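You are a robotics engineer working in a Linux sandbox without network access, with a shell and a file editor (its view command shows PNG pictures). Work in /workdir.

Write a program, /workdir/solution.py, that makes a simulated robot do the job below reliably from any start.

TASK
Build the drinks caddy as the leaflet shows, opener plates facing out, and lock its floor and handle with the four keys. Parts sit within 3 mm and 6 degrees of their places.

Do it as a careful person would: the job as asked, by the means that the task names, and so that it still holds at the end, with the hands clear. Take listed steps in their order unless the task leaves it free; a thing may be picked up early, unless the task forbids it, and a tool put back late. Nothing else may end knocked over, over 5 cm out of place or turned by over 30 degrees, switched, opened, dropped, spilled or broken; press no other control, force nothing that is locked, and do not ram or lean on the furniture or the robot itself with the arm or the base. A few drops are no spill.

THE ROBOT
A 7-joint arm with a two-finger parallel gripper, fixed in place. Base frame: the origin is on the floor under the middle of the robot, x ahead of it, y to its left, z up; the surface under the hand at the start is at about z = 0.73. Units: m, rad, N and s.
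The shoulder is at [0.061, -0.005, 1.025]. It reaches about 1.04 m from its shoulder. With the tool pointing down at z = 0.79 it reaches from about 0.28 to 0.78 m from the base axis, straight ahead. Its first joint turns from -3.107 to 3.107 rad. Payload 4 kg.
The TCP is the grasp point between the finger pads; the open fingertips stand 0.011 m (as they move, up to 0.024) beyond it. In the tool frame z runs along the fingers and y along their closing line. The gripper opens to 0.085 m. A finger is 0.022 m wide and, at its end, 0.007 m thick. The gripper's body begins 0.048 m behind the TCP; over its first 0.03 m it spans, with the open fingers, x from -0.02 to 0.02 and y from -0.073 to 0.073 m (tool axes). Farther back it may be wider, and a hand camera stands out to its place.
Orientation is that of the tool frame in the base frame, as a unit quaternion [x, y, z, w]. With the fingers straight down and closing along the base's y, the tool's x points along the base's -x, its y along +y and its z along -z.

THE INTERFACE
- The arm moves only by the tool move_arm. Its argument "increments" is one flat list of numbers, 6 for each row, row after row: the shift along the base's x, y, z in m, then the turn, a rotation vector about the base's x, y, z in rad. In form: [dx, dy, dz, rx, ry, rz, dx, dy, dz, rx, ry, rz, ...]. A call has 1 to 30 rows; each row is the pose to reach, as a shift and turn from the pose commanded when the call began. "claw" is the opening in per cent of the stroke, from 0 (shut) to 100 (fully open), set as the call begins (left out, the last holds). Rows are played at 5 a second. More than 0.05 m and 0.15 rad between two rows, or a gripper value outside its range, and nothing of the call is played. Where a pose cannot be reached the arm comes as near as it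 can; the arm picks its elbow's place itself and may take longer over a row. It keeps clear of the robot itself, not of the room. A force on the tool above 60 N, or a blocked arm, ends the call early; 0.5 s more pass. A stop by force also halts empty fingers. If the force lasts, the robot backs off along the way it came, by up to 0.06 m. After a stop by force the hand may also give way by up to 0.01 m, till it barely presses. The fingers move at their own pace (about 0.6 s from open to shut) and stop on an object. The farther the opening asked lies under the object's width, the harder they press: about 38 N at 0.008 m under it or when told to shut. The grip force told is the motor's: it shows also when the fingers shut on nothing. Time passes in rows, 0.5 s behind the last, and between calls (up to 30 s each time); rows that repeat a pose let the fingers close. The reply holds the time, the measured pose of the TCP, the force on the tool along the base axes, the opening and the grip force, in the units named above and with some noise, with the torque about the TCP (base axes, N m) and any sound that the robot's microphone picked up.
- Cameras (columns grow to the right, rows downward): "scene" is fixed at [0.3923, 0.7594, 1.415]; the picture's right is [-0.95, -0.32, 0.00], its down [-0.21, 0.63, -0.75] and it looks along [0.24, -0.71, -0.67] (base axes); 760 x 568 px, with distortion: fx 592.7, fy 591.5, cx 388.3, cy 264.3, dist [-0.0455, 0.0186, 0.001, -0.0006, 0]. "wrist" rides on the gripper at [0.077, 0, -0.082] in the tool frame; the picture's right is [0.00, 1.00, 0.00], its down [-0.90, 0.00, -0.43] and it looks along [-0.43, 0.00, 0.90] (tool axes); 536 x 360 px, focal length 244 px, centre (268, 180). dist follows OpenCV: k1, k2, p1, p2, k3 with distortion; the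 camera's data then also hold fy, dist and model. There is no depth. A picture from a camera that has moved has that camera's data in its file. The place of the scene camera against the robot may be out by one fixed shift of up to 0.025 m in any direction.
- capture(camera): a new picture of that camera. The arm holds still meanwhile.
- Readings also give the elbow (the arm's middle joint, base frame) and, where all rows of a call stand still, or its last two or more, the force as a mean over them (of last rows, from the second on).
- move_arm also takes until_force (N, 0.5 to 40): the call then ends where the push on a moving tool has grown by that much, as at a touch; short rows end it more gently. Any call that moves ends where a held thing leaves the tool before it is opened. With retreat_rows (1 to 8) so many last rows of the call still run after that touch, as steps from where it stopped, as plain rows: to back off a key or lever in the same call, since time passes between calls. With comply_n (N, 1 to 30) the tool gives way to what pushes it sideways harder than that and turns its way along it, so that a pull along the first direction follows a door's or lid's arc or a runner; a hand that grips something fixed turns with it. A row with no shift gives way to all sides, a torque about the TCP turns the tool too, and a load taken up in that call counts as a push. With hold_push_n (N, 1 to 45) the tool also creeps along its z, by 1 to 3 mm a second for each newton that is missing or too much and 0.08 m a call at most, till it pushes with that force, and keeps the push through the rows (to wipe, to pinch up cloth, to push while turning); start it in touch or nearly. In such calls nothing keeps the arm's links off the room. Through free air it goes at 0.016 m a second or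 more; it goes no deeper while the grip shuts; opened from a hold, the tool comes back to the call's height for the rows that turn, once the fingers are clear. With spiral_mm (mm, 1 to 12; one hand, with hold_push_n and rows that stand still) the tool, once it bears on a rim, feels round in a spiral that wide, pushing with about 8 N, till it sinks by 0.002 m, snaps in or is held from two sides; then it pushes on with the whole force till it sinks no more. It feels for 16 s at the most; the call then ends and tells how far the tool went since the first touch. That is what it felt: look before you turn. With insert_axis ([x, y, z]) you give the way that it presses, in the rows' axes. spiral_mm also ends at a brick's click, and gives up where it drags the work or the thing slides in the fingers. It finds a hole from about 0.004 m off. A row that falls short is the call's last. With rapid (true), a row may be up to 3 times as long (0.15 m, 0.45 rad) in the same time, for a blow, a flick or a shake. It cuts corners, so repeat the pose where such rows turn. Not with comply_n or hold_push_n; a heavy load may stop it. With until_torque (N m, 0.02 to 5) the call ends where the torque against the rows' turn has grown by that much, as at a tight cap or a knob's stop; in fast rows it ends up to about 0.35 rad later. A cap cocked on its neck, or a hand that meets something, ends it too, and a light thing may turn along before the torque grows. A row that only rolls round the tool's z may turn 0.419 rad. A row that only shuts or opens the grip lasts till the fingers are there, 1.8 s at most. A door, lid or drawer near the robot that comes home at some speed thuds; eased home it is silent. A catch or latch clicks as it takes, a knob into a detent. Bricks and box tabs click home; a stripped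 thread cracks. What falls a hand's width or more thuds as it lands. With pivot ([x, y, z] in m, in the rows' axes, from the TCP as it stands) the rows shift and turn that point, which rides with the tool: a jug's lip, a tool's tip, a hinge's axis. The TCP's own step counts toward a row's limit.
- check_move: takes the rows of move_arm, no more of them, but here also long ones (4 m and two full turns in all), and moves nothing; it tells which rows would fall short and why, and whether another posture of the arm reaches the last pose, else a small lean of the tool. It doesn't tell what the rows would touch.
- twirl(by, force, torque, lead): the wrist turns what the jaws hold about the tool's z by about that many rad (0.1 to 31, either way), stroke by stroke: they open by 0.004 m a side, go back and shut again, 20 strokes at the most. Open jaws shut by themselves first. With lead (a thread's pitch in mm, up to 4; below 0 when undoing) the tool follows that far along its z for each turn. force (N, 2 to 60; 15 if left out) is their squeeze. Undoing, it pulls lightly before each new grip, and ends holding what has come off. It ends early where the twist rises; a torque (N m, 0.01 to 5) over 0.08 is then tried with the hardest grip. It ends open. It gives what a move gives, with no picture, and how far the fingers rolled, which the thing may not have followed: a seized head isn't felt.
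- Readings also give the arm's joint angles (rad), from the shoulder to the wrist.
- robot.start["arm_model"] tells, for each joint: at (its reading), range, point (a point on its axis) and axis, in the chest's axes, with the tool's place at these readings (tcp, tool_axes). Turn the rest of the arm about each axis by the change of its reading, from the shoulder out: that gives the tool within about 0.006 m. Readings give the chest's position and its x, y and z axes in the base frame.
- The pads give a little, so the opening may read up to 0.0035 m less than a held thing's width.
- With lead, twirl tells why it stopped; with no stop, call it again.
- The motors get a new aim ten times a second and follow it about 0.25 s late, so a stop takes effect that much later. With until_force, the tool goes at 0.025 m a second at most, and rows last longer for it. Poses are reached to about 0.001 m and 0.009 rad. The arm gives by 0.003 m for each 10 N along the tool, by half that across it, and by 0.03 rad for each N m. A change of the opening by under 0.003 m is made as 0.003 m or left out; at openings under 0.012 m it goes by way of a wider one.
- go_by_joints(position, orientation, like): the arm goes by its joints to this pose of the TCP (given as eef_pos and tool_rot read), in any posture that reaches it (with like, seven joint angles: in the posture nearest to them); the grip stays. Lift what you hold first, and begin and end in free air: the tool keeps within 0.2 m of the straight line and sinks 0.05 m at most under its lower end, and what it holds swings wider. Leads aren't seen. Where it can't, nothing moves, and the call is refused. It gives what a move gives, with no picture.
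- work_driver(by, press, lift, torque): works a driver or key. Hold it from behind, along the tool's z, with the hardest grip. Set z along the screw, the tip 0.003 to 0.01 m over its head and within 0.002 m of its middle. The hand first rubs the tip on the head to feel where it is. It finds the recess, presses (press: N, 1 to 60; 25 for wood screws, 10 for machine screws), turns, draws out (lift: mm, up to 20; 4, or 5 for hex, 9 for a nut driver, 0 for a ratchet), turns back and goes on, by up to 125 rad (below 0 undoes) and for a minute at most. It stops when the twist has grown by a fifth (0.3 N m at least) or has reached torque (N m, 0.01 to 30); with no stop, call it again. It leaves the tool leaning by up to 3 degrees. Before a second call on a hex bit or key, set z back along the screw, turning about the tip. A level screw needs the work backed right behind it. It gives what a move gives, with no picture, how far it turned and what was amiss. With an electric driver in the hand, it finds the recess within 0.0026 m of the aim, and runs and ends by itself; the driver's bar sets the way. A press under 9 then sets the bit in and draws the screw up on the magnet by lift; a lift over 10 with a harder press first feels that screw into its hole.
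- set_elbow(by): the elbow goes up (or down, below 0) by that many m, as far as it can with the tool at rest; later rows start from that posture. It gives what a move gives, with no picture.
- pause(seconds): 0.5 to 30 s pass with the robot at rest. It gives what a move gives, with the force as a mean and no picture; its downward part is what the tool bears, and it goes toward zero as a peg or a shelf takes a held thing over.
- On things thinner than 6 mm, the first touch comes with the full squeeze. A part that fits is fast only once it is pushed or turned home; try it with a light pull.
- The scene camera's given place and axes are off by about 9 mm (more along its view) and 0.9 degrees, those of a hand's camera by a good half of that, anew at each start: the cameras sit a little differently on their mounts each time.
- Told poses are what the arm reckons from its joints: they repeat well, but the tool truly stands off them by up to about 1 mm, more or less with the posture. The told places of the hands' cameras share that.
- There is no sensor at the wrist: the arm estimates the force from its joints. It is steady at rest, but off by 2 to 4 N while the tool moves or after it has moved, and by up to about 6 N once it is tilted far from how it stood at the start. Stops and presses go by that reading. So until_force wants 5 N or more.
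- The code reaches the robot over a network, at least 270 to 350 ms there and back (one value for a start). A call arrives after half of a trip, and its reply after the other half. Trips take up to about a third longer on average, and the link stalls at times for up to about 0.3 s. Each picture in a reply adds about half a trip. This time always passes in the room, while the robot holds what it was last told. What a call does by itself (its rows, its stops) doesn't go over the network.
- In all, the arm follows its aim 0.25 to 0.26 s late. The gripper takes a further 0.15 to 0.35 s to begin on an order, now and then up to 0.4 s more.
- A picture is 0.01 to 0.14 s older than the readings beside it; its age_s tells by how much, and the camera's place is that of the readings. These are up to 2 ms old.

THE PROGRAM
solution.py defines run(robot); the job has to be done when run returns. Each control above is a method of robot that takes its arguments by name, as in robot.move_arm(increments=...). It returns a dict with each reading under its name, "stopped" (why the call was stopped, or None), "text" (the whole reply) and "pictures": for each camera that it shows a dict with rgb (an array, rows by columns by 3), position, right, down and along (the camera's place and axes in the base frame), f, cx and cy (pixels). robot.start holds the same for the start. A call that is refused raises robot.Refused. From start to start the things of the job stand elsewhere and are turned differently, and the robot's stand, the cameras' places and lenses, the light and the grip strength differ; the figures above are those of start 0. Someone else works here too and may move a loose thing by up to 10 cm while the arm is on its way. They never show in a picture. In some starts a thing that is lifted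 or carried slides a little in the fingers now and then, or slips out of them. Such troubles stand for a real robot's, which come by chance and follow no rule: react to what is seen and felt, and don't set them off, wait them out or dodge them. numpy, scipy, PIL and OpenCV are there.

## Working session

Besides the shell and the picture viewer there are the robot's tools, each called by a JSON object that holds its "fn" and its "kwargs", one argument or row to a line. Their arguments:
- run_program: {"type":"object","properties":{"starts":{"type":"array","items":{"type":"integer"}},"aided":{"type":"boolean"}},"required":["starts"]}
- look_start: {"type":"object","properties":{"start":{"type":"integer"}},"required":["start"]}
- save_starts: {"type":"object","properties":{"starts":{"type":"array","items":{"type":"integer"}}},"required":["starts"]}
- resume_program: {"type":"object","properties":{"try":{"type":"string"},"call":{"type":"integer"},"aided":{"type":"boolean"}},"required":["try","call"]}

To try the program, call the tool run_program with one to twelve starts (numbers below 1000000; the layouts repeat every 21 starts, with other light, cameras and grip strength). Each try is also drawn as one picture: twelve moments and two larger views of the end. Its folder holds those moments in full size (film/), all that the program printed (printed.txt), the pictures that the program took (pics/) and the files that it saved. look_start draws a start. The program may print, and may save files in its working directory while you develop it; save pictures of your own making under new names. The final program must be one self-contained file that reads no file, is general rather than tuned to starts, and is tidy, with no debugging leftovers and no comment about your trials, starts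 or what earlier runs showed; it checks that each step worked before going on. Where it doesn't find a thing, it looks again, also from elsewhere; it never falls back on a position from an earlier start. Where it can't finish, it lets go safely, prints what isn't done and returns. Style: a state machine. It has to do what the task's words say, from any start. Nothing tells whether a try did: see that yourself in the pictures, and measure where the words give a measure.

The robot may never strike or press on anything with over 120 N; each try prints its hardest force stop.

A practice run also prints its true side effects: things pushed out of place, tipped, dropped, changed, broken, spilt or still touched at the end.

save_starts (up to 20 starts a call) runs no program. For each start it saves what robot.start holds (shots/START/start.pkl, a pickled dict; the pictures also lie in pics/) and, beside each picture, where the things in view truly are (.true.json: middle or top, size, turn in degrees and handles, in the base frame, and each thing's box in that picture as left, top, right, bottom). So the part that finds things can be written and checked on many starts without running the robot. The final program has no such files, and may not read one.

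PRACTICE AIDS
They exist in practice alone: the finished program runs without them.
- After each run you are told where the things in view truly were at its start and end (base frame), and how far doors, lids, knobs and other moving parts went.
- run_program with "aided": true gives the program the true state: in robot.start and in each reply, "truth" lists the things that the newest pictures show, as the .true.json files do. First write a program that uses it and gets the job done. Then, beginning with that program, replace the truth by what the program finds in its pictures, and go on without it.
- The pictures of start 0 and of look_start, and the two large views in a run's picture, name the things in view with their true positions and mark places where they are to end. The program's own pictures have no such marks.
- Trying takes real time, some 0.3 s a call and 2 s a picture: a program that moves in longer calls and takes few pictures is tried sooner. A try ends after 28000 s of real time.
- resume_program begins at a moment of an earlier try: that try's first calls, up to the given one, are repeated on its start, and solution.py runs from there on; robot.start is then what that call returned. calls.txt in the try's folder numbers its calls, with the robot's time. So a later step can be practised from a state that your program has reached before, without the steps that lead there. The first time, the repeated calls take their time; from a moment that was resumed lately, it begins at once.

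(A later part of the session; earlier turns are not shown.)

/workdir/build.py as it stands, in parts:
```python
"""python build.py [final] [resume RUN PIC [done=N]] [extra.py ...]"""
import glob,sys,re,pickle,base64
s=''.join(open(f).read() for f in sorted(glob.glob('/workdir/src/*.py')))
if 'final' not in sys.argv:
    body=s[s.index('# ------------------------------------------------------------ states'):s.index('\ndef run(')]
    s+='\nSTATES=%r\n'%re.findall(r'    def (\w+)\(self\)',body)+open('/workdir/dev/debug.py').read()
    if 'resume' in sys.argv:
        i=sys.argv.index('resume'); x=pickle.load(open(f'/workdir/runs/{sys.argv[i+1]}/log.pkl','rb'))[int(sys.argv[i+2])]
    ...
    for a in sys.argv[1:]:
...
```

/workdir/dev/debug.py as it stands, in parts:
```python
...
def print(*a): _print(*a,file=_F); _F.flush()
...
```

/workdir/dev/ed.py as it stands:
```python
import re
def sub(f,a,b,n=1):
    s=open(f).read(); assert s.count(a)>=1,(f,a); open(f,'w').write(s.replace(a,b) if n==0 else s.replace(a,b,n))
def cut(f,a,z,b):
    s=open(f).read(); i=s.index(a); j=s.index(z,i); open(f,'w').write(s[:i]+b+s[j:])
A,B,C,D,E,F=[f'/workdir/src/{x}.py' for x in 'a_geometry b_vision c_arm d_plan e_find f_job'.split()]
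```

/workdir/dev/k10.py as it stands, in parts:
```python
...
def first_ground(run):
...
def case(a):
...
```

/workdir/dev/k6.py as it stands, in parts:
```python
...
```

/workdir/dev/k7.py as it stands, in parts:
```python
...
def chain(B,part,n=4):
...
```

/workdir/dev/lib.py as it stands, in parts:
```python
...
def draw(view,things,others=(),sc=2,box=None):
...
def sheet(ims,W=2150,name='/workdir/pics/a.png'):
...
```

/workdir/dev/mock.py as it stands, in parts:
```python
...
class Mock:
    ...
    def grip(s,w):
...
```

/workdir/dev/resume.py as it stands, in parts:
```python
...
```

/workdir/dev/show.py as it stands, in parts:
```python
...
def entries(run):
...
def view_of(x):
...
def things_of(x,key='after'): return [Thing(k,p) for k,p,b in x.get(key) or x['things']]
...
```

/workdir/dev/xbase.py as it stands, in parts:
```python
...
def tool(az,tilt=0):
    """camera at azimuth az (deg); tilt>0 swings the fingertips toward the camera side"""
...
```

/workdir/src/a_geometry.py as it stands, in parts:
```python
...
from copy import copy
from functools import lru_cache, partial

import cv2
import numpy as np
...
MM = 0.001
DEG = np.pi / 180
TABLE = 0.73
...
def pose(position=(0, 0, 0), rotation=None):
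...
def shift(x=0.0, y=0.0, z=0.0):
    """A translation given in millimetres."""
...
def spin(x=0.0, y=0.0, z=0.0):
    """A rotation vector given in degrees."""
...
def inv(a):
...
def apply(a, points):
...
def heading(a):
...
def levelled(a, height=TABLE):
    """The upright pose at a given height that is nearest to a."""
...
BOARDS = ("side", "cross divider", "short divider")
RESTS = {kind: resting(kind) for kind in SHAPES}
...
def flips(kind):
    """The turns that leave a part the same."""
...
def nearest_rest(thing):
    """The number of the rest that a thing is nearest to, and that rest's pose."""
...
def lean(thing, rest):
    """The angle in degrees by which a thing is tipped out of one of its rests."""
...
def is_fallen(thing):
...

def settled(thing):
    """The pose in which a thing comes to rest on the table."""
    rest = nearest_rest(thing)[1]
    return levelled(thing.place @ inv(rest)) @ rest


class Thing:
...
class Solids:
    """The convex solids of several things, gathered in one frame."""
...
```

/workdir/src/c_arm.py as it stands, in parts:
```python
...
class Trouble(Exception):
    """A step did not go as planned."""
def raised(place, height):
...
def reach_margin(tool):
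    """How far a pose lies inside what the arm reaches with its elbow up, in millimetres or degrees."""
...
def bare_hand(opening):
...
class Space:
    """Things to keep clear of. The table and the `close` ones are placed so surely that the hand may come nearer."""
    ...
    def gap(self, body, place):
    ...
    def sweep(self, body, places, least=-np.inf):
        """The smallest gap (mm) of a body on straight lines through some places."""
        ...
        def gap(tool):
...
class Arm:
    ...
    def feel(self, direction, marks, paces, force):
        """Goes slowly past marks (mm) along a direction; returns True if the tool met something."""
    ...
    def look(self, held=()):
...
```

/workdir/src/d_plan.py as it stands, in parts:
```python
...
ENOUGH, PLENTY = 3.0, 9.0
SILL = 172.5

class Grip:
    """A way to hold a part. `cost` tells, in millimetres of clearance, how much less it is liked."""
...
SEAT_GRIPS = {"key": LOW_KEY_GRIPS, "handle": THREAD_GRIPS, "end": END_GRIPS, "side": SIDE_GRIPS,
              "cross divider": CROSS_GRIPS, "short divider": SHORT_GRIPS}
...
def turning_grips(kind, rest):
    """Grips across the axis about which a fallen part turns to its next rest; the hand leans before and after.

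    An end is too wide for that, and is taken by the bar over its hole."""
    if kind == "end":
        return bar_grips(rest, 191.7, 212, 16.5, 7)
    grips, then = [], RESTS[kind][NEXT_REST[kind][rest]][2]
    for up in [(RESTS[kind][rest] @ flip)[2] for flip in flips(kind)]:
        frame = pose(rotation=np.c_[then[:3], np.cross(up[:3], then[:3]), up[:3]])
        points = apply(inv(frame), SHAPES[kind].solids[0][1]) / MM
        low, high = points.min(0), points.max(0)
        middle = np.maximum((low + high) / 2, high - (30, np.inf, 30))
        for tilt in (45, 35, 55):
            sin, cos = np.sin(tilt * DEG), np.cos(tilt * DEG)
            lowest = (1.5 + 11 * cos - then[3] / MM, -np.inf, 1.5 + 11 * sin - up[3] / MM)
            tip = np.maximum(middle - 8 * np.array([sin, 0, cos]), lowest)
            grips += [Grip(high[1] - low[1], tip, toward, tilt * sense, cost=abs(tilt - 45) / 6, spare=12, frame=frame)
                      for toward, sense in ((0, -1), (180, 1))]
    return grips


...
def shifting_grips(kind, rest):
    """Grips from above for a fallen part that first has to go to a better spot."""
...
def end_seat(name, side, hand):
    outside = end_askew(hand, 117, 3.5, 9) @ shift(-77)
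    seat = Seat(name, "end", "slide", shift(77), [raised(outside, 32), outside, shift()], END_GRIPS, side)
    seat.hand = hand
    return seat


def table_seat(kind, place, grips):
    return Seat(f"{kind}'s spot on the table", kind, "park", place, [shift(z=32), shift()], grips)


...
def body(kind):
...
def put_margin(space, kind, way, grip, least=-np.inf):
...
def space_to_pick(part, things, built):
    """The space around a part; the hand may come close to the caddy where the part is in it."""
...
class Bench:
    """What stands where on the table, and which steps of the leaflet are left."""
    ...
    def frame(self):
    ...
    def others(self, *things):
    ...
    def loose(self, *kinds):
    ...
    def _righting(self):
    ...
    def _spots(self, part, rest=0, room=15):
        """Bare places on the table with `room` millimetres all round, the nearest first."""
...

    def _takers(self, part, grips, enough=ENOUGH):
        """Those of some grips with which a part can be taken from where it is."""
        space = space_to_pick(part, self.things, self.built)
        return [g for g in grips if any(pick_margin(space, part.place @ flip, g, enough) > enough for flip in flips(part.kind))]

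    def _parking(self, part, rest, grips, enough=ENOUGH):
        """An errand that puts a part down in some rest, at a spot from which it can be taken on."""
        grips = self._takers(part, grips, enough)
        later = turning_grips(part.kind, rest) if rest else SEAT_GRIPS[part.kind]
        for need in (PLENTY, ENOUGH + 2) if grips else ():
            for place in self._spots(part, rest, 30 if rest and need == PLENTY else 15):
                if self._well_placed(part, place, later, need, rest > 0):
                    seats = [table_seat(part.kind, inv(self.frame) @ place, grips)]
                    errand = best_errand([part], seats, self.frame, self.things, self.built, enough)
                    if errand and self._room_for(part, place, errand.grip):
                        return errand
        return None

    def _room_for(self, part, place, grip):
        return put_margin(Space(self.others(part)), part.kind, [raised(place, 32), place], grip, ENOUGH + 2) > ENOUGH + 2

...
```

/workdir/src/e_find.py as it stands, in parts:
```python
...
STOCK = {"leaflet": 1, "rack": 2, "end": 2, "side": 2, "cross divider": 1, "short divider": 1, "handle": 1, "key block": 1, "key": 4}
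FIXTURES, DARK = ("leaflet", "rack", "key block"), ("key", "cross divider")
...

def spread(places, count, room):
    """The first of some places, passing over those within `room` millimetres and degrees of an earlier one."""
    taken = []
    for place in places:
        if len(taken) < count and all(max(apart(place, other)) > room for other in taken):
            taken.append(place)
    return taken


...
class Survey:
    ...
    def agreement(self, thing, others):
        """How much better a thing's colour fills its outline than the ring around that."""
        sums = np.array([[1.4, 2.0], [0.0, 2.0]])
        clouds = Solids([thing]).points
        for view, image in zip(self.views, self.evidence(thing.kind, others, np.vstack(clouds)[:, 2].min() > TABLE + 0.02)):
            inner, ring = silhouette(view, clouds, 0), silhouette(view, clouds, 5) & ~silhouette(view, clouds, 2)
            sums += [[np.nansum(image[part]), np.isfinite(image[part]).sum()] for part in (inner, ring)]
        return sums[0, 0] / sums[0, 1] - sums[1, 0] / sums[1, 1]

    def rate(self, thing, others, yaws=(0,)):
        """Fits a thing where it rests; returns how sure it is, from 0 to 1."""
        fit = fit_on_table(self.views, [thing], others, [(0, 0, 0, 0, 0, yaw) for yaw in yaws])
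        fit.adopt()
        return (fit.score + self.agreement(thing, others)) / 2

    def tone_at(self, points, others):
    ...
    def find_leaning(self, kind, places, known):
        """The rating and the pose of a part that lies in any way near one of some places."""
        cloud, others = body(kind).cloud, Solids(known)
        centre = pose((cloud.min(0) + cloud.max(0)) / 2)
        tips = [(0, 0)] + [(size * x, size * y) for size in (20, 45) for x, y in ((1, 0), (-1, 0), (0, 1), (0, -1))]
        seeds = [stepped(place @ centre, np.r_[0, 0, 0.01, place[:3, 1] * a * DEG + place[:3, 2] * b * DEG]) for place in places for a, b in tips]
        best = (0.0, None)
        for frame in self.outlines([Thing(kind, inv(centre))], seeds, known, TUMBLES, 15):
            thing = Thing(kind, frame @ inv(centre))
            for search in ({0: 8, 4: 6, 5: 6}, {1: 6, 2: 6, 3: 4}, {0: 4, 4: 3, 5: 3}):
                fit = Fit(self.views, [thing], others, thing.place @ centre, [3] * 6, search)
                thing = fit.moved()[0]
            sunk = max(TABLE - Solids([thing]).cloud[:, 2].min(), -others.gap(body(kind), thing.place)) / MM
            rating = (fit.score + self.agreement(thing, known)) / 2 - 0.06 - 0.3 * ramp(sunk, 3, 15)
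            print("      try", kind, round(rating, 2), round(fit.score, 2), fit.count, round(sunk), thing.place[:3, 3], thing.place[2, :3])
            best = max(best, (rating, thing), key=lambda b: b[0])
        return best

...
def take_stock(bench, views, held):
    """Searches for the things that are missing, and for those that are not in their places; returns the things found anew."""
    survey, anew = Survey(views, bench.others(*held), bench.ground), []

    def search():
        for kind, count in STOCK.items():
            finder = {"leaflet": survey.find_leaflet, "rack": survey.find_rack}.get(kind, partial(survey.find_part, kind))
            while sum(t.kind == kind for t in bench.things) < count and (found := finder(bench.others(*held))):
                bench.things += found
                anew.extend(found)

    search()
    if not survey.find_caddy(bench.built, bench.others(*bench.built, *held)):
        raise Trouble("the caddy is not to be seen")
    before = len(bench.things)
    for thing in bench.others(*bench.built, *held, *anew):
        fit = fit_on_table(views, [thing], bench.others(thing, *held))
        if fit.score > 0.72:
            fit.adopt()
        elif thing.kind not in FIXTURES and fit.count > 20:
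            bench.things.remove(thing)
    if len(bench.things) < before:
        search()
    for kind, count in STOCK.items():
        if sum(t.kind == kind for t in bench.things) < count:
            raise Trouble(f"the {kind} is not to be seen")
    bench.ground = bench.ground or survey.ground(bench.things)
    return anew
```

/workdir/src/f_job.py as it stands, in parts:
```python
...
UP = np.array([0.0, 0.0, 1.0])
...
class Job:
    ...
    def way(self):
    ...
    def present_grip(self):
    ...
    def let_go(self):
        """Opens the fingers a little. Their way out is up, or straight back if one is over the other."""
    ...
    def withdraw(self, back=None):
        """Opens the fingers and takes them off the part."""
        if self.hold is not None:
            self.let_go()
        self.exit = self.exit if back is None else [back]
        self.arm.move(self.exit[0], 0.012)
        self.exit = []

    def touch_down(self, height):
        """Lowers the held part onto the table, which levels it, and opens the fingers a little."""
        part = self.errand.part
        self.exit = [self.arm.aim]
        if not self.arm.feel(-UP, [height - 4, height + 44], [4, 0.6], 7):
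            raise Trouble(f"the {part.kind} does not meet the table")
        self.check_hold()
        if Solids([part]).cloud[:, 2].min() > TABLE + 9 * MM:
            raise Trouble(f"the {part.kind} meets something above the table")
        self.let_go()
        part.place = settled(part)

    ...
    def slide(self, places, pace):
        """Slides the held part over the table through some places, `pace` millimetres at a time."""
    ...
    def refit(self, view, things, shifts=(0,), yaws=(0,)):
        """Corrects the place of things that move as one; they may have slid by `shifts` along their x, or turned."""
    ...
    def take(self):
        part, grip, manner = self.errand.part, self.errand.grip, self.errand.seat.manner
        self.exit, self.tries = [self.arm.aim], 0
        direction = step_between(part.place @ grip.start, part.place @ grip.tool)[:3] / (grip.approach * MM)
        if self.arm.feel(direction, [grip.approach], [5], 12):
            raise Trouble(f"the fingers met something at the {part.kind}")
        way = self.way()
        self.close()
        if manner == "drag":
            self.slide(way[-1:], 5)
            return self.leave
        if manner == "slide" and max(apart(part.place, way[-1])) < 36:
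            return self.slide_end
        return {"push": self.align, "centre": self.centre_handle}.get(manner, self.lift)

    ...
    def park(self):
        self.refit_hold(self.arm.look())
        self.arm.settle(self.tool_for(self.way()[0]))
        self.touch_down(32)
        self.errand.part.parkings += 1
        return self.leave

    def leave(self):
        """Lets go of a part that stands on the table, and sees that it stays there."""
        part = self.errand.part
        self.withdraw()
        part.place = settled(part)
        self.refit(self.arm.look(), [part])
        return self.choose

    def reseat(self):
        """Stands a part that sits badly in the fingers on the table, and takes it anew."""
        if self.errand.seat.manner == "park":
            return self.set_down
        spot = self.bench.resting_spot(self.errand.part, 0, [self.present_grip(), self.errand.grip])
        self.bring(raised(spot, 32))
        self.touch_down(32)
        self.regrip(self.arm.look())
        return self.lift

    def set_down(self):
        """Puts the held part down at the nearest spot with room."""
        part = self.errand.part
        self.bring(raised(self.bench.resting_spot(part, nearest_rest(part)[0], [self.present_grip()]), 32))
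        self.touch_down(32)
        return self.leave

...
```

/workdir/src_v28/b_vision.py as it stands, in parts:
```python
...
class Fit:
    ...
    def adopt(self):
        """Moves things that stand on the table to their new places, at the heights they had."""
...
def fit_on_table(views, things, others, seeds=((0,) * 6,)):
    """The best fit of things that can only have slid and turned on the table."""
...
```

```bash
cd /workdir/dev; grep -A60 DROPPED ../runs/032_start212/dbg.txt | grep "try\|??" | awk '!s[$0]++' | head -20 | cut -c1-150; grep -A120 DROPPED ../runs/032_start214/dbg.txt | grep "try .* 0\.[6-9]\|??\|==\|plate" | awk '!s[$0]++' | head -20| cut -c1-150; OMP_NUM_THREADS=1 python - <<'E'
from show import *
ims=[]
for r,ns in (('032_start212',(52,53)),('032_start214',(20,23)),('032_start215',(41,45))):
    L=entries(r)
    for n in ns: ims.append(draw(view_of(L[n]),[],sc=1))
sheet(ims,W=1650)
E
```

```text
    ?? caddy side lies at [0.645, 0.396, 0.774] yaw -115.0 tilt 58
      try side 0.46 [0.64 0.37 0.74] [0. 0. 1.]
      try side 0.35 [ 0.7  -0.24  0.74] [0. 0. 1.]
      try side 0.24 [ 0.47 -0.35  0.73] [-1.  0.  0.]
      try side 0.16 [ 0.47 -0.37  0.73] [-1.  0.  0.]
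      try side 0.41 [0.65 0.4  0.75] [0. 0. 1.]
      try side 0.31 [0.63 0.41 0.75] [0. 0. 1.]
      try side 0.48 [0.62 0.36 0.76] [-1.  0.  0.]
      try side 0.32 [0.62 0.34 0.76] [-1.  0.  0.]
      try side 0.34 [0.65 0.4  0.83] [ 0.  0. -1.]
      try side 0.27 [0.63 0.41 0.83] [ 0.  0. -1.]
      try side 0.84 0.92 504 5 [0.63 0.37 0.75] [-0.84  0.    0.54]
      try side 0.79 0.8 503 5 [0.66 0.42 0.79] [ 0.85  0.   -0.53]
      try side 0.84 0.92 504 5 [0.63 0.37 0.75] [ 0.84 -0.    0.54]
      try side 0.85 0.93 504 5 [0.63 0.37 0.75] [-0.84  0.    0.54]
      try side 0.79 0.81 503 5 [0.66 0.42 0.79] [-0.85 -0.   -0.53]
      try side 0.48 0.65 342 10 [0.63 0.37 0.76] [-0.86  0.06 -0.5 ]
      try side 0.72 0.7 519 1 [0.63 0.37 0.76] [-0.97  0.03  0.23]
      try side 0.71 0.87 469 9 [0.63 0.37 0.75] [-0.73 -0.01  0.68]
      try side 0.79 0.81 484 4 [0.63 0.37 0.76] [-0.9   0.    0.43]
    ?? caddy floor is 5 mm off the model: [0.556, 0.241, 0.742] yaw -89.0 tilt 0
    ?? caddy end lies at [0.545, 0.303, 0.763] yaw 102.0 tilt 90
      try end 0.08 [0.56 0.44 0.74] [0. 0. 1.]
      try end 0.35 [ 0.58 -0.02  0.74] [0. 0. 1.]
      try end 0.39 [0.46 0.35 0.74] [-1.  0.  0.]
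      try end 0.41 [0.62 0.4  0.74] [-1.  0.  0.]
      try end 0.36 [0.46 0.36 0.74] [1. 0. 0.]
      try end 0.41 [0.62 0.4  0.74] [1. 0. 0.]
      try end 0.29 [0.46 0.33 0.77] [-1.  0.  0.]
      try end 0.64 [0.54 0.41 0.77] [-1.  0.  0.]
      try end 0.29 [0.46 0.33 0.76] [1. 0. 0.]
      try end 0.64 [0.54 0.41 0.76] [1. 0. 0.]
      try end 0.62 0.93 779 3 [0.54 0.41 0.76] [-1.  0.  0.]
      try end 0.65 0.73 598 9 [0.54 0.41 0.76] [ 0.99 -0.02 -0.11]
      try end 0.62 0.93 777 0 [0.54 0.41 0.76] [ 1. -0.  0.]
      try end 0.62 0.93 779 0 [0.54 0.41 0.76] [ 1. -0.  0.]
      try end 0.48 0.65 845 -2 [0.54 0.41 0.76] [-1.   -0.03  0.09]
      try end 0.45 0.7 364 49 [0.54 0.41 0.78] [-0.91  0.   -0.41]
      try end 0.57 0.51 689 5 [0.54 0.42 0.75] [0.93 0.   0.38]
      try end 0.16 0.37 571 21 [0.51 0.3  0.85] [-0.79 -0.04 -0.61]
```

View /workdir/pics/a.png

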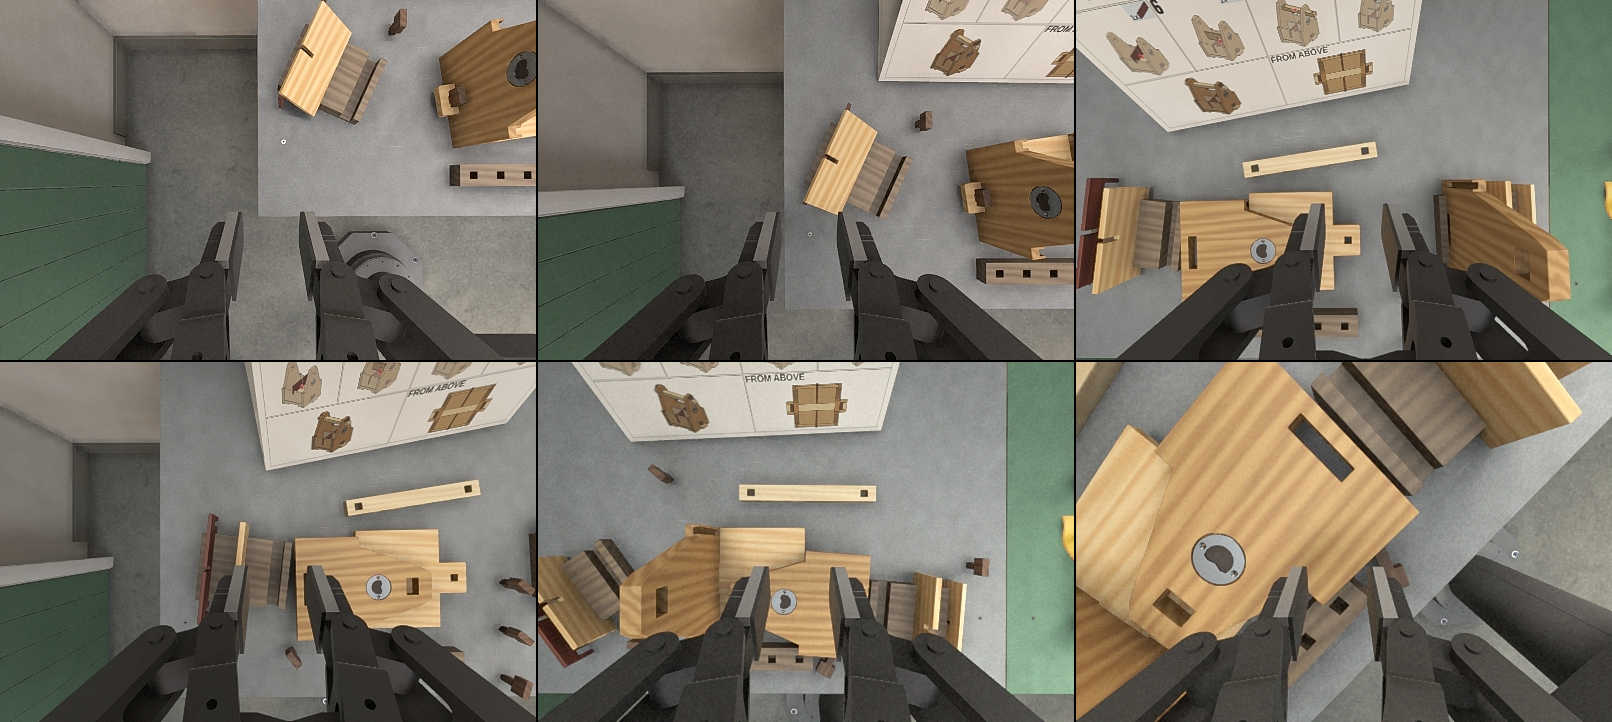

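```bash
cd /workdir/dev; grep -A170 DROPPED ../runs/032_start214/dbg.txt | grep "stock\|==\|plate\|try end" | tail -22 | cut -c1-130 | sort -k3 -r | head -8; cat k7.py; cat > k11.py <<'E'
from k10 import *
import lib
def bench_at(run,n):
    L=entries(run); x=L[n]; B=Bench(); B.things=things_of(x,'things'); B.built=[t for t,e in zip(B.things,x['things']) if e[2]]; B.ground=first_ground(run); B.site=B.frame
    return B
if __name__=='__main__':
    B=bench_at('032_start215',49)
    for t in B.things: print(t.kind,t.place[:3,3].round(3),nearest_rest(t)[0],round(lean(t,nearest_rest(t)[0])))
    e=[t for t in B.things if t.kind=='end' and is_fallen(t)][0]; r=nearest_rest(e)[0]; sp=space_to_pick(e,B.things,B.built)
    for g in shifting_grips('end',r):
        tools=[e.place@g.tool,e.place@g.start]; print(g.width,[round(reach_margin(t)) for t in tools],round(sp.sweep(bare_hand(g.wide),tools),1),[ (t.kind,round(Space([t]).sweep(bare_hand(g.wide),tools),1)) for t in B.others(e) if Space([t]).sweep(bare_hand(g.wide),tools)<5])
    n=0
    for p in B._spots(e,r): n+=1
    print('flat spots',n,'upright',sum(1 for p in B._spots(e,0)))
E
OMP_NUM_THREADS=1 python k11.py
```

```text
      try end 0.69 0.79 520 9 [0.54 0.41 0.77] [-0.99  0.   -0.13]
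      try end 0.63 [0.54 0.41 0.77] [-1.  0.  0.]
      try end 0.62 [0.54 0.41 0.76] [1. 0. 0.]
      try end 0.61 0.55 668 6 [0.55 0.42 0.74] [ 0.98 -0.05  0.2 ]
      try end 0.61 0.55 646 6 [0.55 0.42 0.74] [-0.98  0.05  0.19]
      try end 0.6 0.94 665 3 [0.54 0.41 0.76] [-1.  0.  0.]
      try end 0.6 0.94 665 3 [0.54 0.41 0.76] [-1.  0.  0.]
      try end 0.6 0.94 665 3 [0.54 0.41 0.76] [-1.  0.  0.]
from k6 import *
import lib
def chain(B,part,n=4):
    for i in range(n):
        if not is_fallen(part): print('  upright'); return True
        t0=time.time()
        try: e=B._righting()
        except Trouble as t: print('  ',t,f'{time.time()-t0:.0f}s'); return False
        p=B.frame@e.seat.home; tool=e.part.place@e.flip@e.grip.tool
        print('  ',e.part.kind,'w',round(e.grip.width),'merit',round(e.merit,1),'tool z',tool[:3,2],'->',p[:3,3],(p@e.grip.tool)[:3,2],f'{time.time()-t0:.0f}s'); e.part.place=p
if __name__=='__main__':
  for a in sys.argv[1:]:
    r,i,j=a.split(':'); lib.print=lambda *a:None; B,V,new=stock(r,int(i),int(j)); B.site=B.frame
    B.ground=layouts()[int(r.split('start')[1])%21][1]
    chain(B,new[0])
floor [0.6  0.21 0.73] 0 0
leaflet [0.84 0.23 0.73] 0 0
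end [0.6  0.29 0.73] 0 0
side [0.57 0.5  0.74] 0 0
cross divider [0.54 0.55 0.74] 0 0
rack [0.57 0.5  0.73] 0 0
side [ 0.53 -0.03  0.74] 0 0
short divider [ 0.53 -0.09  0.74] 0 0
rack [ 0.53 -0.03  0.73] 0 0
key block [0.47 0.22 0.73] 0 0
key [0.5  0.4  0.73] 0 0
key [ 0.62 -0.13  0.73] 0 0
key [0.76 0.37 0.73] 0 0
handle [0.74 0.14 0.73] 0 0
end [0.56 0.05 0.77] 2 0
key [0.47 0.1  0.73] 2 0
20.30000000000001 [66, 61] -9.8 [('floor', np.float64(4.4)), ('end', np.float64(-13.8))]
20.30000000000001 [5, 5] -8.2 [('floor', np.float64(4.4)), ('end', np.float64(-12.2))]
11.5 [74, 69] 6.5 []
11.5 [-15, -15] 6.5 []
flat spots 3 upright 556
```

```bash
cd /workdir/dev; grep -A170 DROPPED ../runs/032_start214/dbg.txt | grep "stock\|==\|plate\|try end\|picture" | tail -42 | cut -c1-110 | sed 's/ \+/ /g' | tr '\n' ';'
```

```text
 try end 0.37 [0.46 0.33 0.74] [-1. 0. 0.]; try end 0.33 [0.62 0.4 0.74] [1. 0. 0.]; try end 0.37 [0.46 0.33 0.74] [1. 0. 0.]; plate [ 0.6 -0.04]; stock [];== left end: end at [0.577, -0.022, 0.738] merit 5.2 grip [ -0. 0. 189.4] z [ 0. -0. -1.]; [101] picture 26; [108] picture 27; [110] picture 28; [115] picture 29; [117] picture 30; [121] picture 31; [123] picture 32; [126] picture 33; [128] picture 34; try end 0.06 [0.56 0.44 0.74] [0. 0. 1.]; try end 0.09 [ 0.58 -0.02 0.74] [0. 0. 1.]; try end 0.36 [0.48 0.31 0.73] [0. 0. 1.]; try end 0.39 [0.46 0.36 0.74] [-1. 0. 0.]; try end 0.35 [0.45 0.4 0.74] [-1. 0. 0.]; try end 0.4 [0.46 0.36 0.74] [1. 0. 0.]; try end 0.36 [0.45 0.4 0.74] [1. 0. 0.]; try end 0.02 [0.52 0.42 0.75] [0. 0. 1.]; try end 0.3 [0.46 0.33 0.77] [-1. 0. 0.]; try end 0.63 [0.54 0.41 0.77] [-1. 0. 0.]; try end 0.3 [0.46 0.33 0.76] [1. 0. 0.]; try end 0.62 [0.54 0.41 0.76] [1. 0. 0.]; try end 0.6 0.94 665 0 [0.54 0.41 0.76] [ 1. -0. 0.]; try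 end 0.6 0.94 665 3 [0.54 0.41 0.76] [-1. 0. 0.]; try end 0.6 0.94 665 0 [0.54 0.41 0.76] [ 1. -0. 0.]; try end 0.6 0.94 665 3 [0.54 0.41 0.76] [-1. 0. 0.]; try end 0.69 0.79 520 9 [0.54 0.41 0.77] [-0.99 0. -0.13]; try end 0.6 0.94 665 0 [0.54 0.41 0.76] [ 1. -0. 0.]; try end 0.46 0.65 768 -3 [0.54 0.41 0.76] [-0.99 -0. 0.1 ]; try end 0.43 0.69 307 68 [0.54 0.4 0.78] [ 0.86 -0. -0.51]; try end 0.61 0.55 668 6 [0.55 0.42 0.74] [ 0.98 -0.05 0.2 ]; try end 0.61 0.55 646 6 [0.55 0.42 0.74] [-0.98 0.05 0.19]; try end 0.6 0.94 665 0 [0.54 0.41 0.76] [ 1. -0. 0.]; try end 0.33 0.68 287 91 [0.55 0.42 0.76] [-0.85 0.13 -0.5 ]; try end 0.6 0.94 665 3 [0.54 0.41 0.76] [-1. 0. 0.]; try end 0.07 0.43 352 116 [0.48 0.39 0.63] [-0.61 0.17 0.77]; try end 0.18 0.34 462 35 [0.52 0.3 0.82] [-0.85 -0.09 -0.52];
```

```bash
cd /workdir/dev; grep -A170 DROPPED ../runs/032_start214/dbg.txt | grep -B24 -m1 "stock" | grep "stock\|==\|plate\|try\|picture" | cut -c1-110 | sed 's/ \+/ /g' | tr '\n' ';'; OMP_NUM_THREADS=1 python - <<'E'
from show import *
L=entries('032_start214')
for t in things_of(L[26],'things'):
    if t.kind in('end','floor'): print(t.kind,t.place[:3,3],heading(t.place)/DEG)
E
```

```text
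 try end 0.45 0.7 364 49 [0.54 0.41 0.78] [-0.91 0. -0.41]; try end 0.57 0.51 689 5 [0.54 0.42 0.75] [0.93 0. 0.38]; try end 0.16 0.37 571 21 [0.51 0.3 0.85] [-0.79 -0.04 -0.61]; try end 0.19 0.38 536 30 [0.51 0.3 0.83] [ 0.81 0.04 -0.58]; try end 0.12 0.32 585 36 [0.48 0.3 0.8 ] [-0.88 -0. -0.47]; try end 0.13 0.38 551 42 [0.5 0.29 0.8 ] [ 0.86 -0.15 -0.49]; try end 0.17 0.41 575 54 [0.47 0.31 0.78] [ 0.88 -0.13 -0.45]; try end 0.15 0.34 558 57 [0.47 0.32 0.78] [-0.89 0.12 -0.45]; plate [0.65 nan]; [94] picture 24; [96] picture 25; try end 0.07 [0.56 0.44 0.74] [0. 0. 1.]; try end 0.8 [ 0.58 -0.02 0.74] [0. 0. 1.]; try end 0.29 [0.49 0.34 0.73] [0. 0. 1.]; try end 0.35 [0.62 0.4 0.74] [-1. 0. 0.]; try end 0.37 [0.46 0.33 0.74] [-1. 0. 0.]; try end 0.33 [0.62 0.4 0.74] [1. 0. 0.]; try end 0.37 [0.46 0.33 0.74] [1. 0. 0.]; plate [ 0.6 -0.04]; stock [];floor [0.56 0.24 0.73] 91.22725569789066
end [ 0.58 -0.02  0.74] -86.56203981212882
end [ 0.58 -0.02  0.74] -86.73950424330367
```

```bash
cd /workdir/dev; cat > e21.py <<'E'
from ed import *
sub(E,'''            sums += [[np.nansum(image[part]), np.isfinite(image[part]).sum()] for part in (inner, ring)]
''','''            decided = np.abs(2 * image - 1)
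            sums += [[np.nansum((image * decided)[part]), np.nansum(decided[part])] for part in (inner, ring)]
''')
sub(E,'''    def rate(self, thing, others, yaws=(0,)):
        """Fits a thing where it rests; returns how sure it is, from 0 to 1."""
        fit = fit_on_table(self.views, [thing], others, [(0, 0, 0, 0, 0, yaw) for yaw in yaws])
        fit.adopt()
        return (fit.score + self.agreement(thing, others)) / 2
''','''    def verdict(self, thing, fit, others):
        """How sure a fitted thing is, from 0 to 1; its place must not be that of another."""
        taken = any(np.linalg.norm(middle(thing) - middle(other)) < 9 * MM for other in others)
        return 0.0 if taken else (fit.score + self.agreement(thing, others)) / 2

    def rate(self, thing, others, yaws=(0,)):
        """Fits a thing where it rests, and gives the verdict on it."""
        fit = fit_on_table(self.views, [thing], others, [(0, 0, 0, 0, 0, yaw) for yaw in yaws])
        fit.adopt()
        return self.verdict(thing, fit, others)
''')
sub(E,'rating = (fit.score + self.agreement(thing, known)) / 2 - 0.06','rating = self.verdict(thing, fit, known) - 0.06')
sub(E,'''        cloud, others = body(kind).cloud, Solids(known)
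        centre = pose((cloud.min(0) + cloud.max(0)) / 2)
''','''        centre, others = pose(middle(Thing(kind, np.eye(4)))), Solids(known)
''')
sub(E,'''def spread(places''','''def middle(thing):
    cloud = body(thing.kind).cloud
    return apply(thing.place, (cloud.min(0) + cloud.max(0)) / 2)


def spread(places''')
cut(E,'    before = len(bench.things)\n','    for kind, count in STOCK.items():\n        if sum','''    lost = []
    for thing in bench.others(*bench.built, *held, *anew):
        fit = fit_on_table(views, [thing], bench.others(thing, *held))
        if fit.score > 0.72:
            fit.adopt()
        elif thing.kind not in FIXTURES and fit.count > 20:
            bench.things.remove(thing)
            lost.append(thing)
    if lost:
        search()
    for thing in lost:
        if is_short(thing.kind) and Solids(anew).gap(body(thing.kind), thing.place) < 15 * MM:
            bench.things.append(thing)
''')
sub(E,'''    for kind, count in STOCK.items():
        if sum(t.kind == kind for t in bench.things) < count:
            raise Trouble(f"the {kind} is not to be seen")
''','''    for kind in filter(is_short, STOCK):
        raise Trouble(f"the {kind} is not to be seen")
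''')
sub(E,'''    def search():
        for kind, count in STOCK.items():
''','''    def is_short(kind):
        return sum(t.kind == kind for t in bench.things) < STOCK[kind]

    def search():
        for kind in STOCK:
''')
sub(E,'while sum(t.kind == kind for t in bench.things) < count and (found','while is_short(kind) and (found')
sub(E,'''    """Searches for the things that are missing, and for those that are not in their places; returns the things found anew."""''',
'''    """Searches for the things that are missing, and for those that are not in their places; returns the things found anew.

    A thing that is not seen, where a new one covers its place, is taken to be still there."""''')
sub(A,'''def settled(thing):
    """The pose in which a thing comes to rest on the table."""
    rest = nearest_rest(thing)[1]
    return levelled(thing.place @ inv(rest)) @ rest
''','''def settled(thing, level):
    """The pose in which a thing comes to rest on some level."""
    rest = nearest_rest(thing)[1]
    return levelled(thing.place @ inv(rest), level) @ rest
''')
sub(F,'''    def touch_down(self, height):
        """Lowers the held part onto the table, which levels it, and opens the fingers a little."""
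        part = self.errand.part
        self.exit = [self.arm.aim]
        if not self.arm.feel(-UP, [height - 4, height + 44], [4, 0.6], 7):
''','''    def touch_down(self, level=TABLE):
        """Lowers the held part onto the table, which levels it, and opens the fingers a little."""
        part = self.errand.part
        self.exit = [self.arm.aim]
        if not self.arm.feel(-UP, [HOVER - 4, HOVER + 44], [4, 0.6], 7):
''')
sub(F,'> TABLE + 9 * MM:','> level + 9 * MM:')
sub(F,'''        self.let_go()
        part.place = settled(part)
''','''        self.let_go()
        part.place = settled(part, level)
''')
sub(F,'''        self.touch_down(32)
        self.errand.part.parkings += 1''','''        self.touch_down(apply(self.way()[-1], body(self.errand.part.kind).cloud)[:, 2].min())
        self.errand.part.parkings += 1''')
sub(F,'self.touch_down(32)','self.touch_down()',0)
sub(F,'raised(spot, 32)','raised(spot, HOVER)'); sub(F,'[self.present_grip()]), 32))','[self.present_grip()]), HOVER))')
sub(F,'''        part = self.errand.part
        self.withdraw()
        part.place = settled(part)
        self.refit(self.arm.look(), [part])
''','''        self.withdraw()
        self.refit(self.arm.look(), [self.errand.part])
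''')
sub(F,'''            self.slide(way[-1:], 5)
''','''            self.slide(way[-1:], 5)
            part.place = levelled(part.place)
''')
sub(D,'SILL = 172.5','SILL, DECK, HOVER = 172.5, 24, 32')
sub(D,'raised(outside, 32)','raised(outside, HOVER)'); sub(D,'[shift(z=32), shift()]','[shift(z=HOVER), shift()]')
sub(D,'''    def _takers(self''','''    def _deck_spots(self, part, rest):
        """Places on top of the floor, for an end that lies flat."""
        around, ways = Solids(self.others(part, self.built[0])), range(-40, 41, 20)
        for x, y, yaw in sorted(product(ways, ways, range(0, 360, 30)), key=lambda spot: np.hypot(*spot[:2])):
            place = self.frame @ shift(x, y, DECK) @ spin(z=yaw) @ shift(18 * RESTS["end"][rest][0, 2]) @ RESTS["end"][rest]
            if part.kind == "end" and rest and around.gap(body("end"), place) > 5 * MM:
                yield place

    def _takers(self''')
sub(D,'for place in self._spots(part, rest, 30 if rest and need == PLENTY else 15):','for place in chain(self._spots(part, rest, 30 if rest and need == PLENTY else 15), self._deck_spots(part, rest)):')
sub(D,'''        return put_margin(Space(self.others(part)), part.kind, [raised(place, 32), place], grip, ENOUGH + 2) > ENOUGH + 2''',
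'''        space = Space(self.others(part, *self.built[:1]), self.built[:1])
        return put_margin(space, part.kind, [raised(place, HOVER), place], grip, ENOUGH + 2) > ENOUGH + 2''')
sub(A,'from functools import lru_cache, partial\n','from functools import lru_cache, partial\nfrom itertools import chain, product\n')
E
python e21.py; cat > k12.py <<'E'
from k10 import *
import lib
def chain_(B,n=5):
    for i in range(n):
        if not any(is_fallen(t) for t in B.loose(*SEAT_GRIPS)): print('  upright'); return True
        t0=time.time()
        try: e=B._righting()
        except Trouble as t: print('  ',t,f'{time.time()-t0:.0f}s'); return False
        p=B.frame@e.seat.home; tool=e.part.place@e.flip@e.grip.tool
        print('  ',e.part.kind,'w',round(e.grip.width),'merit',round(e.merit,1),'tool z',tool[:3,2],'->',p[:3,3],p[:2,2],(p@e.grip.tool)[:3,2],f'{time.time()-t0:.0f}s'); e.part.place=p
for a in sys.argv[1:]:
    lib.print=lambda *a:None; B,V,L=case(a); B.site=B.frame
    try: new=take_stock(B,V,[])
    except Trouble as t: print(a,'TROUBLE',t); continue
    print(a,[(t.kind,middle(t).round(3).tolist(),nearest_rest(t)[0],round(lean(t,nearest_rest(t)[0]))) for t in new]); chain_(B)
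E
(OMP_NUM_THREADS=1 python k12.py 032_start212:48:53 032_start214:18:23 > /tmp/a.txt 2>&1 &  OMP_NUM_THREADS=1 python k12.py 029_start205:32:37 032_start215:39:44 > /tmp/b.txt 2>&1; wait); cat /tmp/a.txt /tmp/b.txt | cut -c1-200
```

```text
032_start212:48:53 [('side', [0.645, 0.396, 0.774], 2, 33)]
   there is no way to stand the fallen side up 0s
032_start214:18:23 [('end', [0.544, 0.305, 0.767], 2, 0)]
   end w 20 merit 7.9 tool z [-0. -0. -1.] -> [0.47 0.51 0.73] [0. 0.] [ 1.    0.05 -0.  ] 0s
  upright
029_start205:32:37 [('end', [0.542, -0.006, 0.764], 2, 0)]
   end w 12 merit 4.7 tool z [-0. -0. -1.] -> [0.43 0.01 0.76] [ 1.   -0.04] [-0.  0. -1.] 1s
   end w 20 merit 8.0 tool z [-0.  0. -1.] -> [ 0.36 -0.2   0.73] [0. 0.] [ 0.97  0.26 -0.  ] 1s
  upright
032_start215:39:44 [('end', [0.563, 0.156, 0.764], 2, 0), ('key', [0.454, 0.105, 0.735], 2, 0)]
   end w 12 merit 3.2 tool z [ 0. -0. -1.] -> [0.51 0.19 0.76] [1.   0.01] [-0. -0. -1.] 2s
   end w 20 merit 7.0 tool z [ 0.  0. -1.] -> [0.44 0.42 0.73] [0. 0.] [ 1.   -0.02 -0.  ] 1s
   key w 42 merit 6.6 tool z [ 0. -0. -1.] -> [0.44 0.04 0.74] [-0.14  0.99] [ 0. -0. -1.] 0s
   key w 28 merit 7.6 tool z [ 0.1  -0.7  -0.71] -> [0.44 0.04 0.73] [0. 0.] [-0.7  -0.07 -0.71] 0s
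  upright
```

```bash
cd /workdir/dev; cat > k13.py <<'E'
from k10 import *
import lib
lib.print=lambda *a:None; B,V,L=case(sys.argv[1]); B.site=B.frame; e=take_stock(B,V,[])[0]
pickle.dump([(t.kind,t.place,t in B.built) for t in B.things],open('/tmp/b212.pkl','wb'))
sp=space_to_pick(e,B.things,B.built)
for r in range(len(RESTS[e.kind])):
  if lean(e,r)<75:
    for name,G in (('turn',turning_grips(e.kind,r) if r else []),('shift',shifting_grips(e.kind,r))):
      out=[]
      for g in G:
        for f in flips(e.kind):
          tools=[e.place@f@g.tool,e.place@f@g.start]; rm=min(reach_margin(t) for t in tools); m=sp.sweep(bare_hand(g.wide),tools)
          out.append((round(min(rm,m),1),round(rm),round(m,1),round(g.width),tools[0][:3,2].round(1).tolist(),[t.kind for t in B.others(e) if Space([t]).sweep(bare_hand(g.wide),tools)<1][:2]))
      for o in sorted(out,reverse=True)[:4]: print(r,name,o)
E
OMP_NUM_THREADS=1 python k13.py 032_start212:48:53 | sed 's/np.float64//g'
```

```text
0 shift ((-208.5), -208, (-3.0), 8, [-0.0, -0.9, -0.5], ['cross divider'])
0 shift ((-208.5), -208, (-3.0), 8, [-0.0, -0.9, -0.5], ['cross divider'])
0 shift ((-208.5), -208, (-3.0), 8, [-0.0, -0.9, -0.5], ['cross divider'])
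0 shift ((-208.5), -208, (-3.0), 8, [-0.0, -0.9, -0.5], ['cross divider'])
2 turn ((-3.7), 67, (-3.7), 72, [0.8, 0.1, -0.6], ['rack'])
2 turn ((-3.7), 63, (-3.7), 72, [0.8, 0.1, -0.6], ['rack'])
2 turn ((-4.0), 64, (-4.0), 72, [0.9, -0.1, -0.5], ['rack'])
2 turn ((-4.0), 55, (-4.0), 72, [0.9, -0.1, -0.5], ['rack'])
2 shift ((-4.1), 85, (-4.1), 72, [0.5, 0.3, -0.8], ['rack'])
2 shift ((-4.1), 44, (-4.1), 72, [0.5, 0.3, -0.8], ['rack'])
2 shift ((-6.4), 47, (-6.4), 72, [-0.1, 0.6, -0.8], ['rack'])
2 shift ((-6.4), 8, (-6.4), 72, [-0.1, 0.6, -0.8], ['rack'])
```

```bash
cd /workdir/dev; cat > e22.py <<'E'
from ed import *
sub(D,'''        middle = np.maximum((low + high) / 2, high - (30, np.inf, 30))
        for tilt in (45, 35, 55):
''','''        for tilt, inset in ((45, 30), (35, 30), (55, 30), (45, 8), (55, 4)) if kind in BOARDS else ((45, 30), (35, 30), (55, 30)):
            point = np.maximum((low + high) / 2, high - (inset, np.inf, 30))
''')
sub(D,'''            tip = np.maximum(middle - 8 * np.array([sin, 0, cos]), lowest)
            grips += [Grip(high[1] - low[1], tip, toward, tilt * sense, cost=abs(tilt - 45) / 6, spare=12, frame=frame)
''','''            tip = np.maximum(point - 8 * np.array([sin, 0, cos]), lowest)
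            grips += [Grip(high[1] - low[1], tip, toward, tilt * sense, cost=(abs(tilt - 45) + 30 - inset) / 6, spare=12, frame=frame)
''')
sub(D,'''        for tilt, inset in ((45, 30), (35, 30), (55, 30), (45, 8), (55, 4)) if kind in BOARDS else ((45, 30), (35, 30), (55, 30)):
''','''        for tilt, inset in [(45, 30), (35, 30), (55, 30)] + [(45, 8), (55, 4)] * (kind in BOARDS):
''')
E
python e22.py; OMP_NUM_THREADS=1 python k13.py 032_start212:48:53 | sed 's/np.float64//g' | grep turn;  OMP_NUM_THREADS=1 python k12.py 032_start212:48:53
```

```text
2 turn ((9.9), 62, (9.9), 72, [0.9, -0.1, -0.5], [])
2 turn ((9.9), 52, (9.9), 72, [0.9, -0.1, -0.5], [])
2 turn ((6.3), 69, (6.3), 72, [0.8, 0.1, -0.6], [])
2 turn ((6.3), 60, (6.3), 72, [0.8, 0.1, -0.6], [])
032_start212:48:53 [('side', [0.645, 0.396, 0.774], 2, 33)]
   side w 72 merit 2.1 tool z [ 0.87 -0.06 -0.48] -> [0.54 0.45 0.8 ] [-0.12 -0.99] [ 0.57 -0.07 -0.82] 0s
   side w 8 merit 8.2 tool z [ 0.09  0.7  -0.71] -> [0.54 0.4  0.73] [0. 0.] [ 0.1   0.7  -0.71] 0s
  upright
```

```bash
cd /workdir; python build.py dev/force.py
```

```text
2389 lines
```

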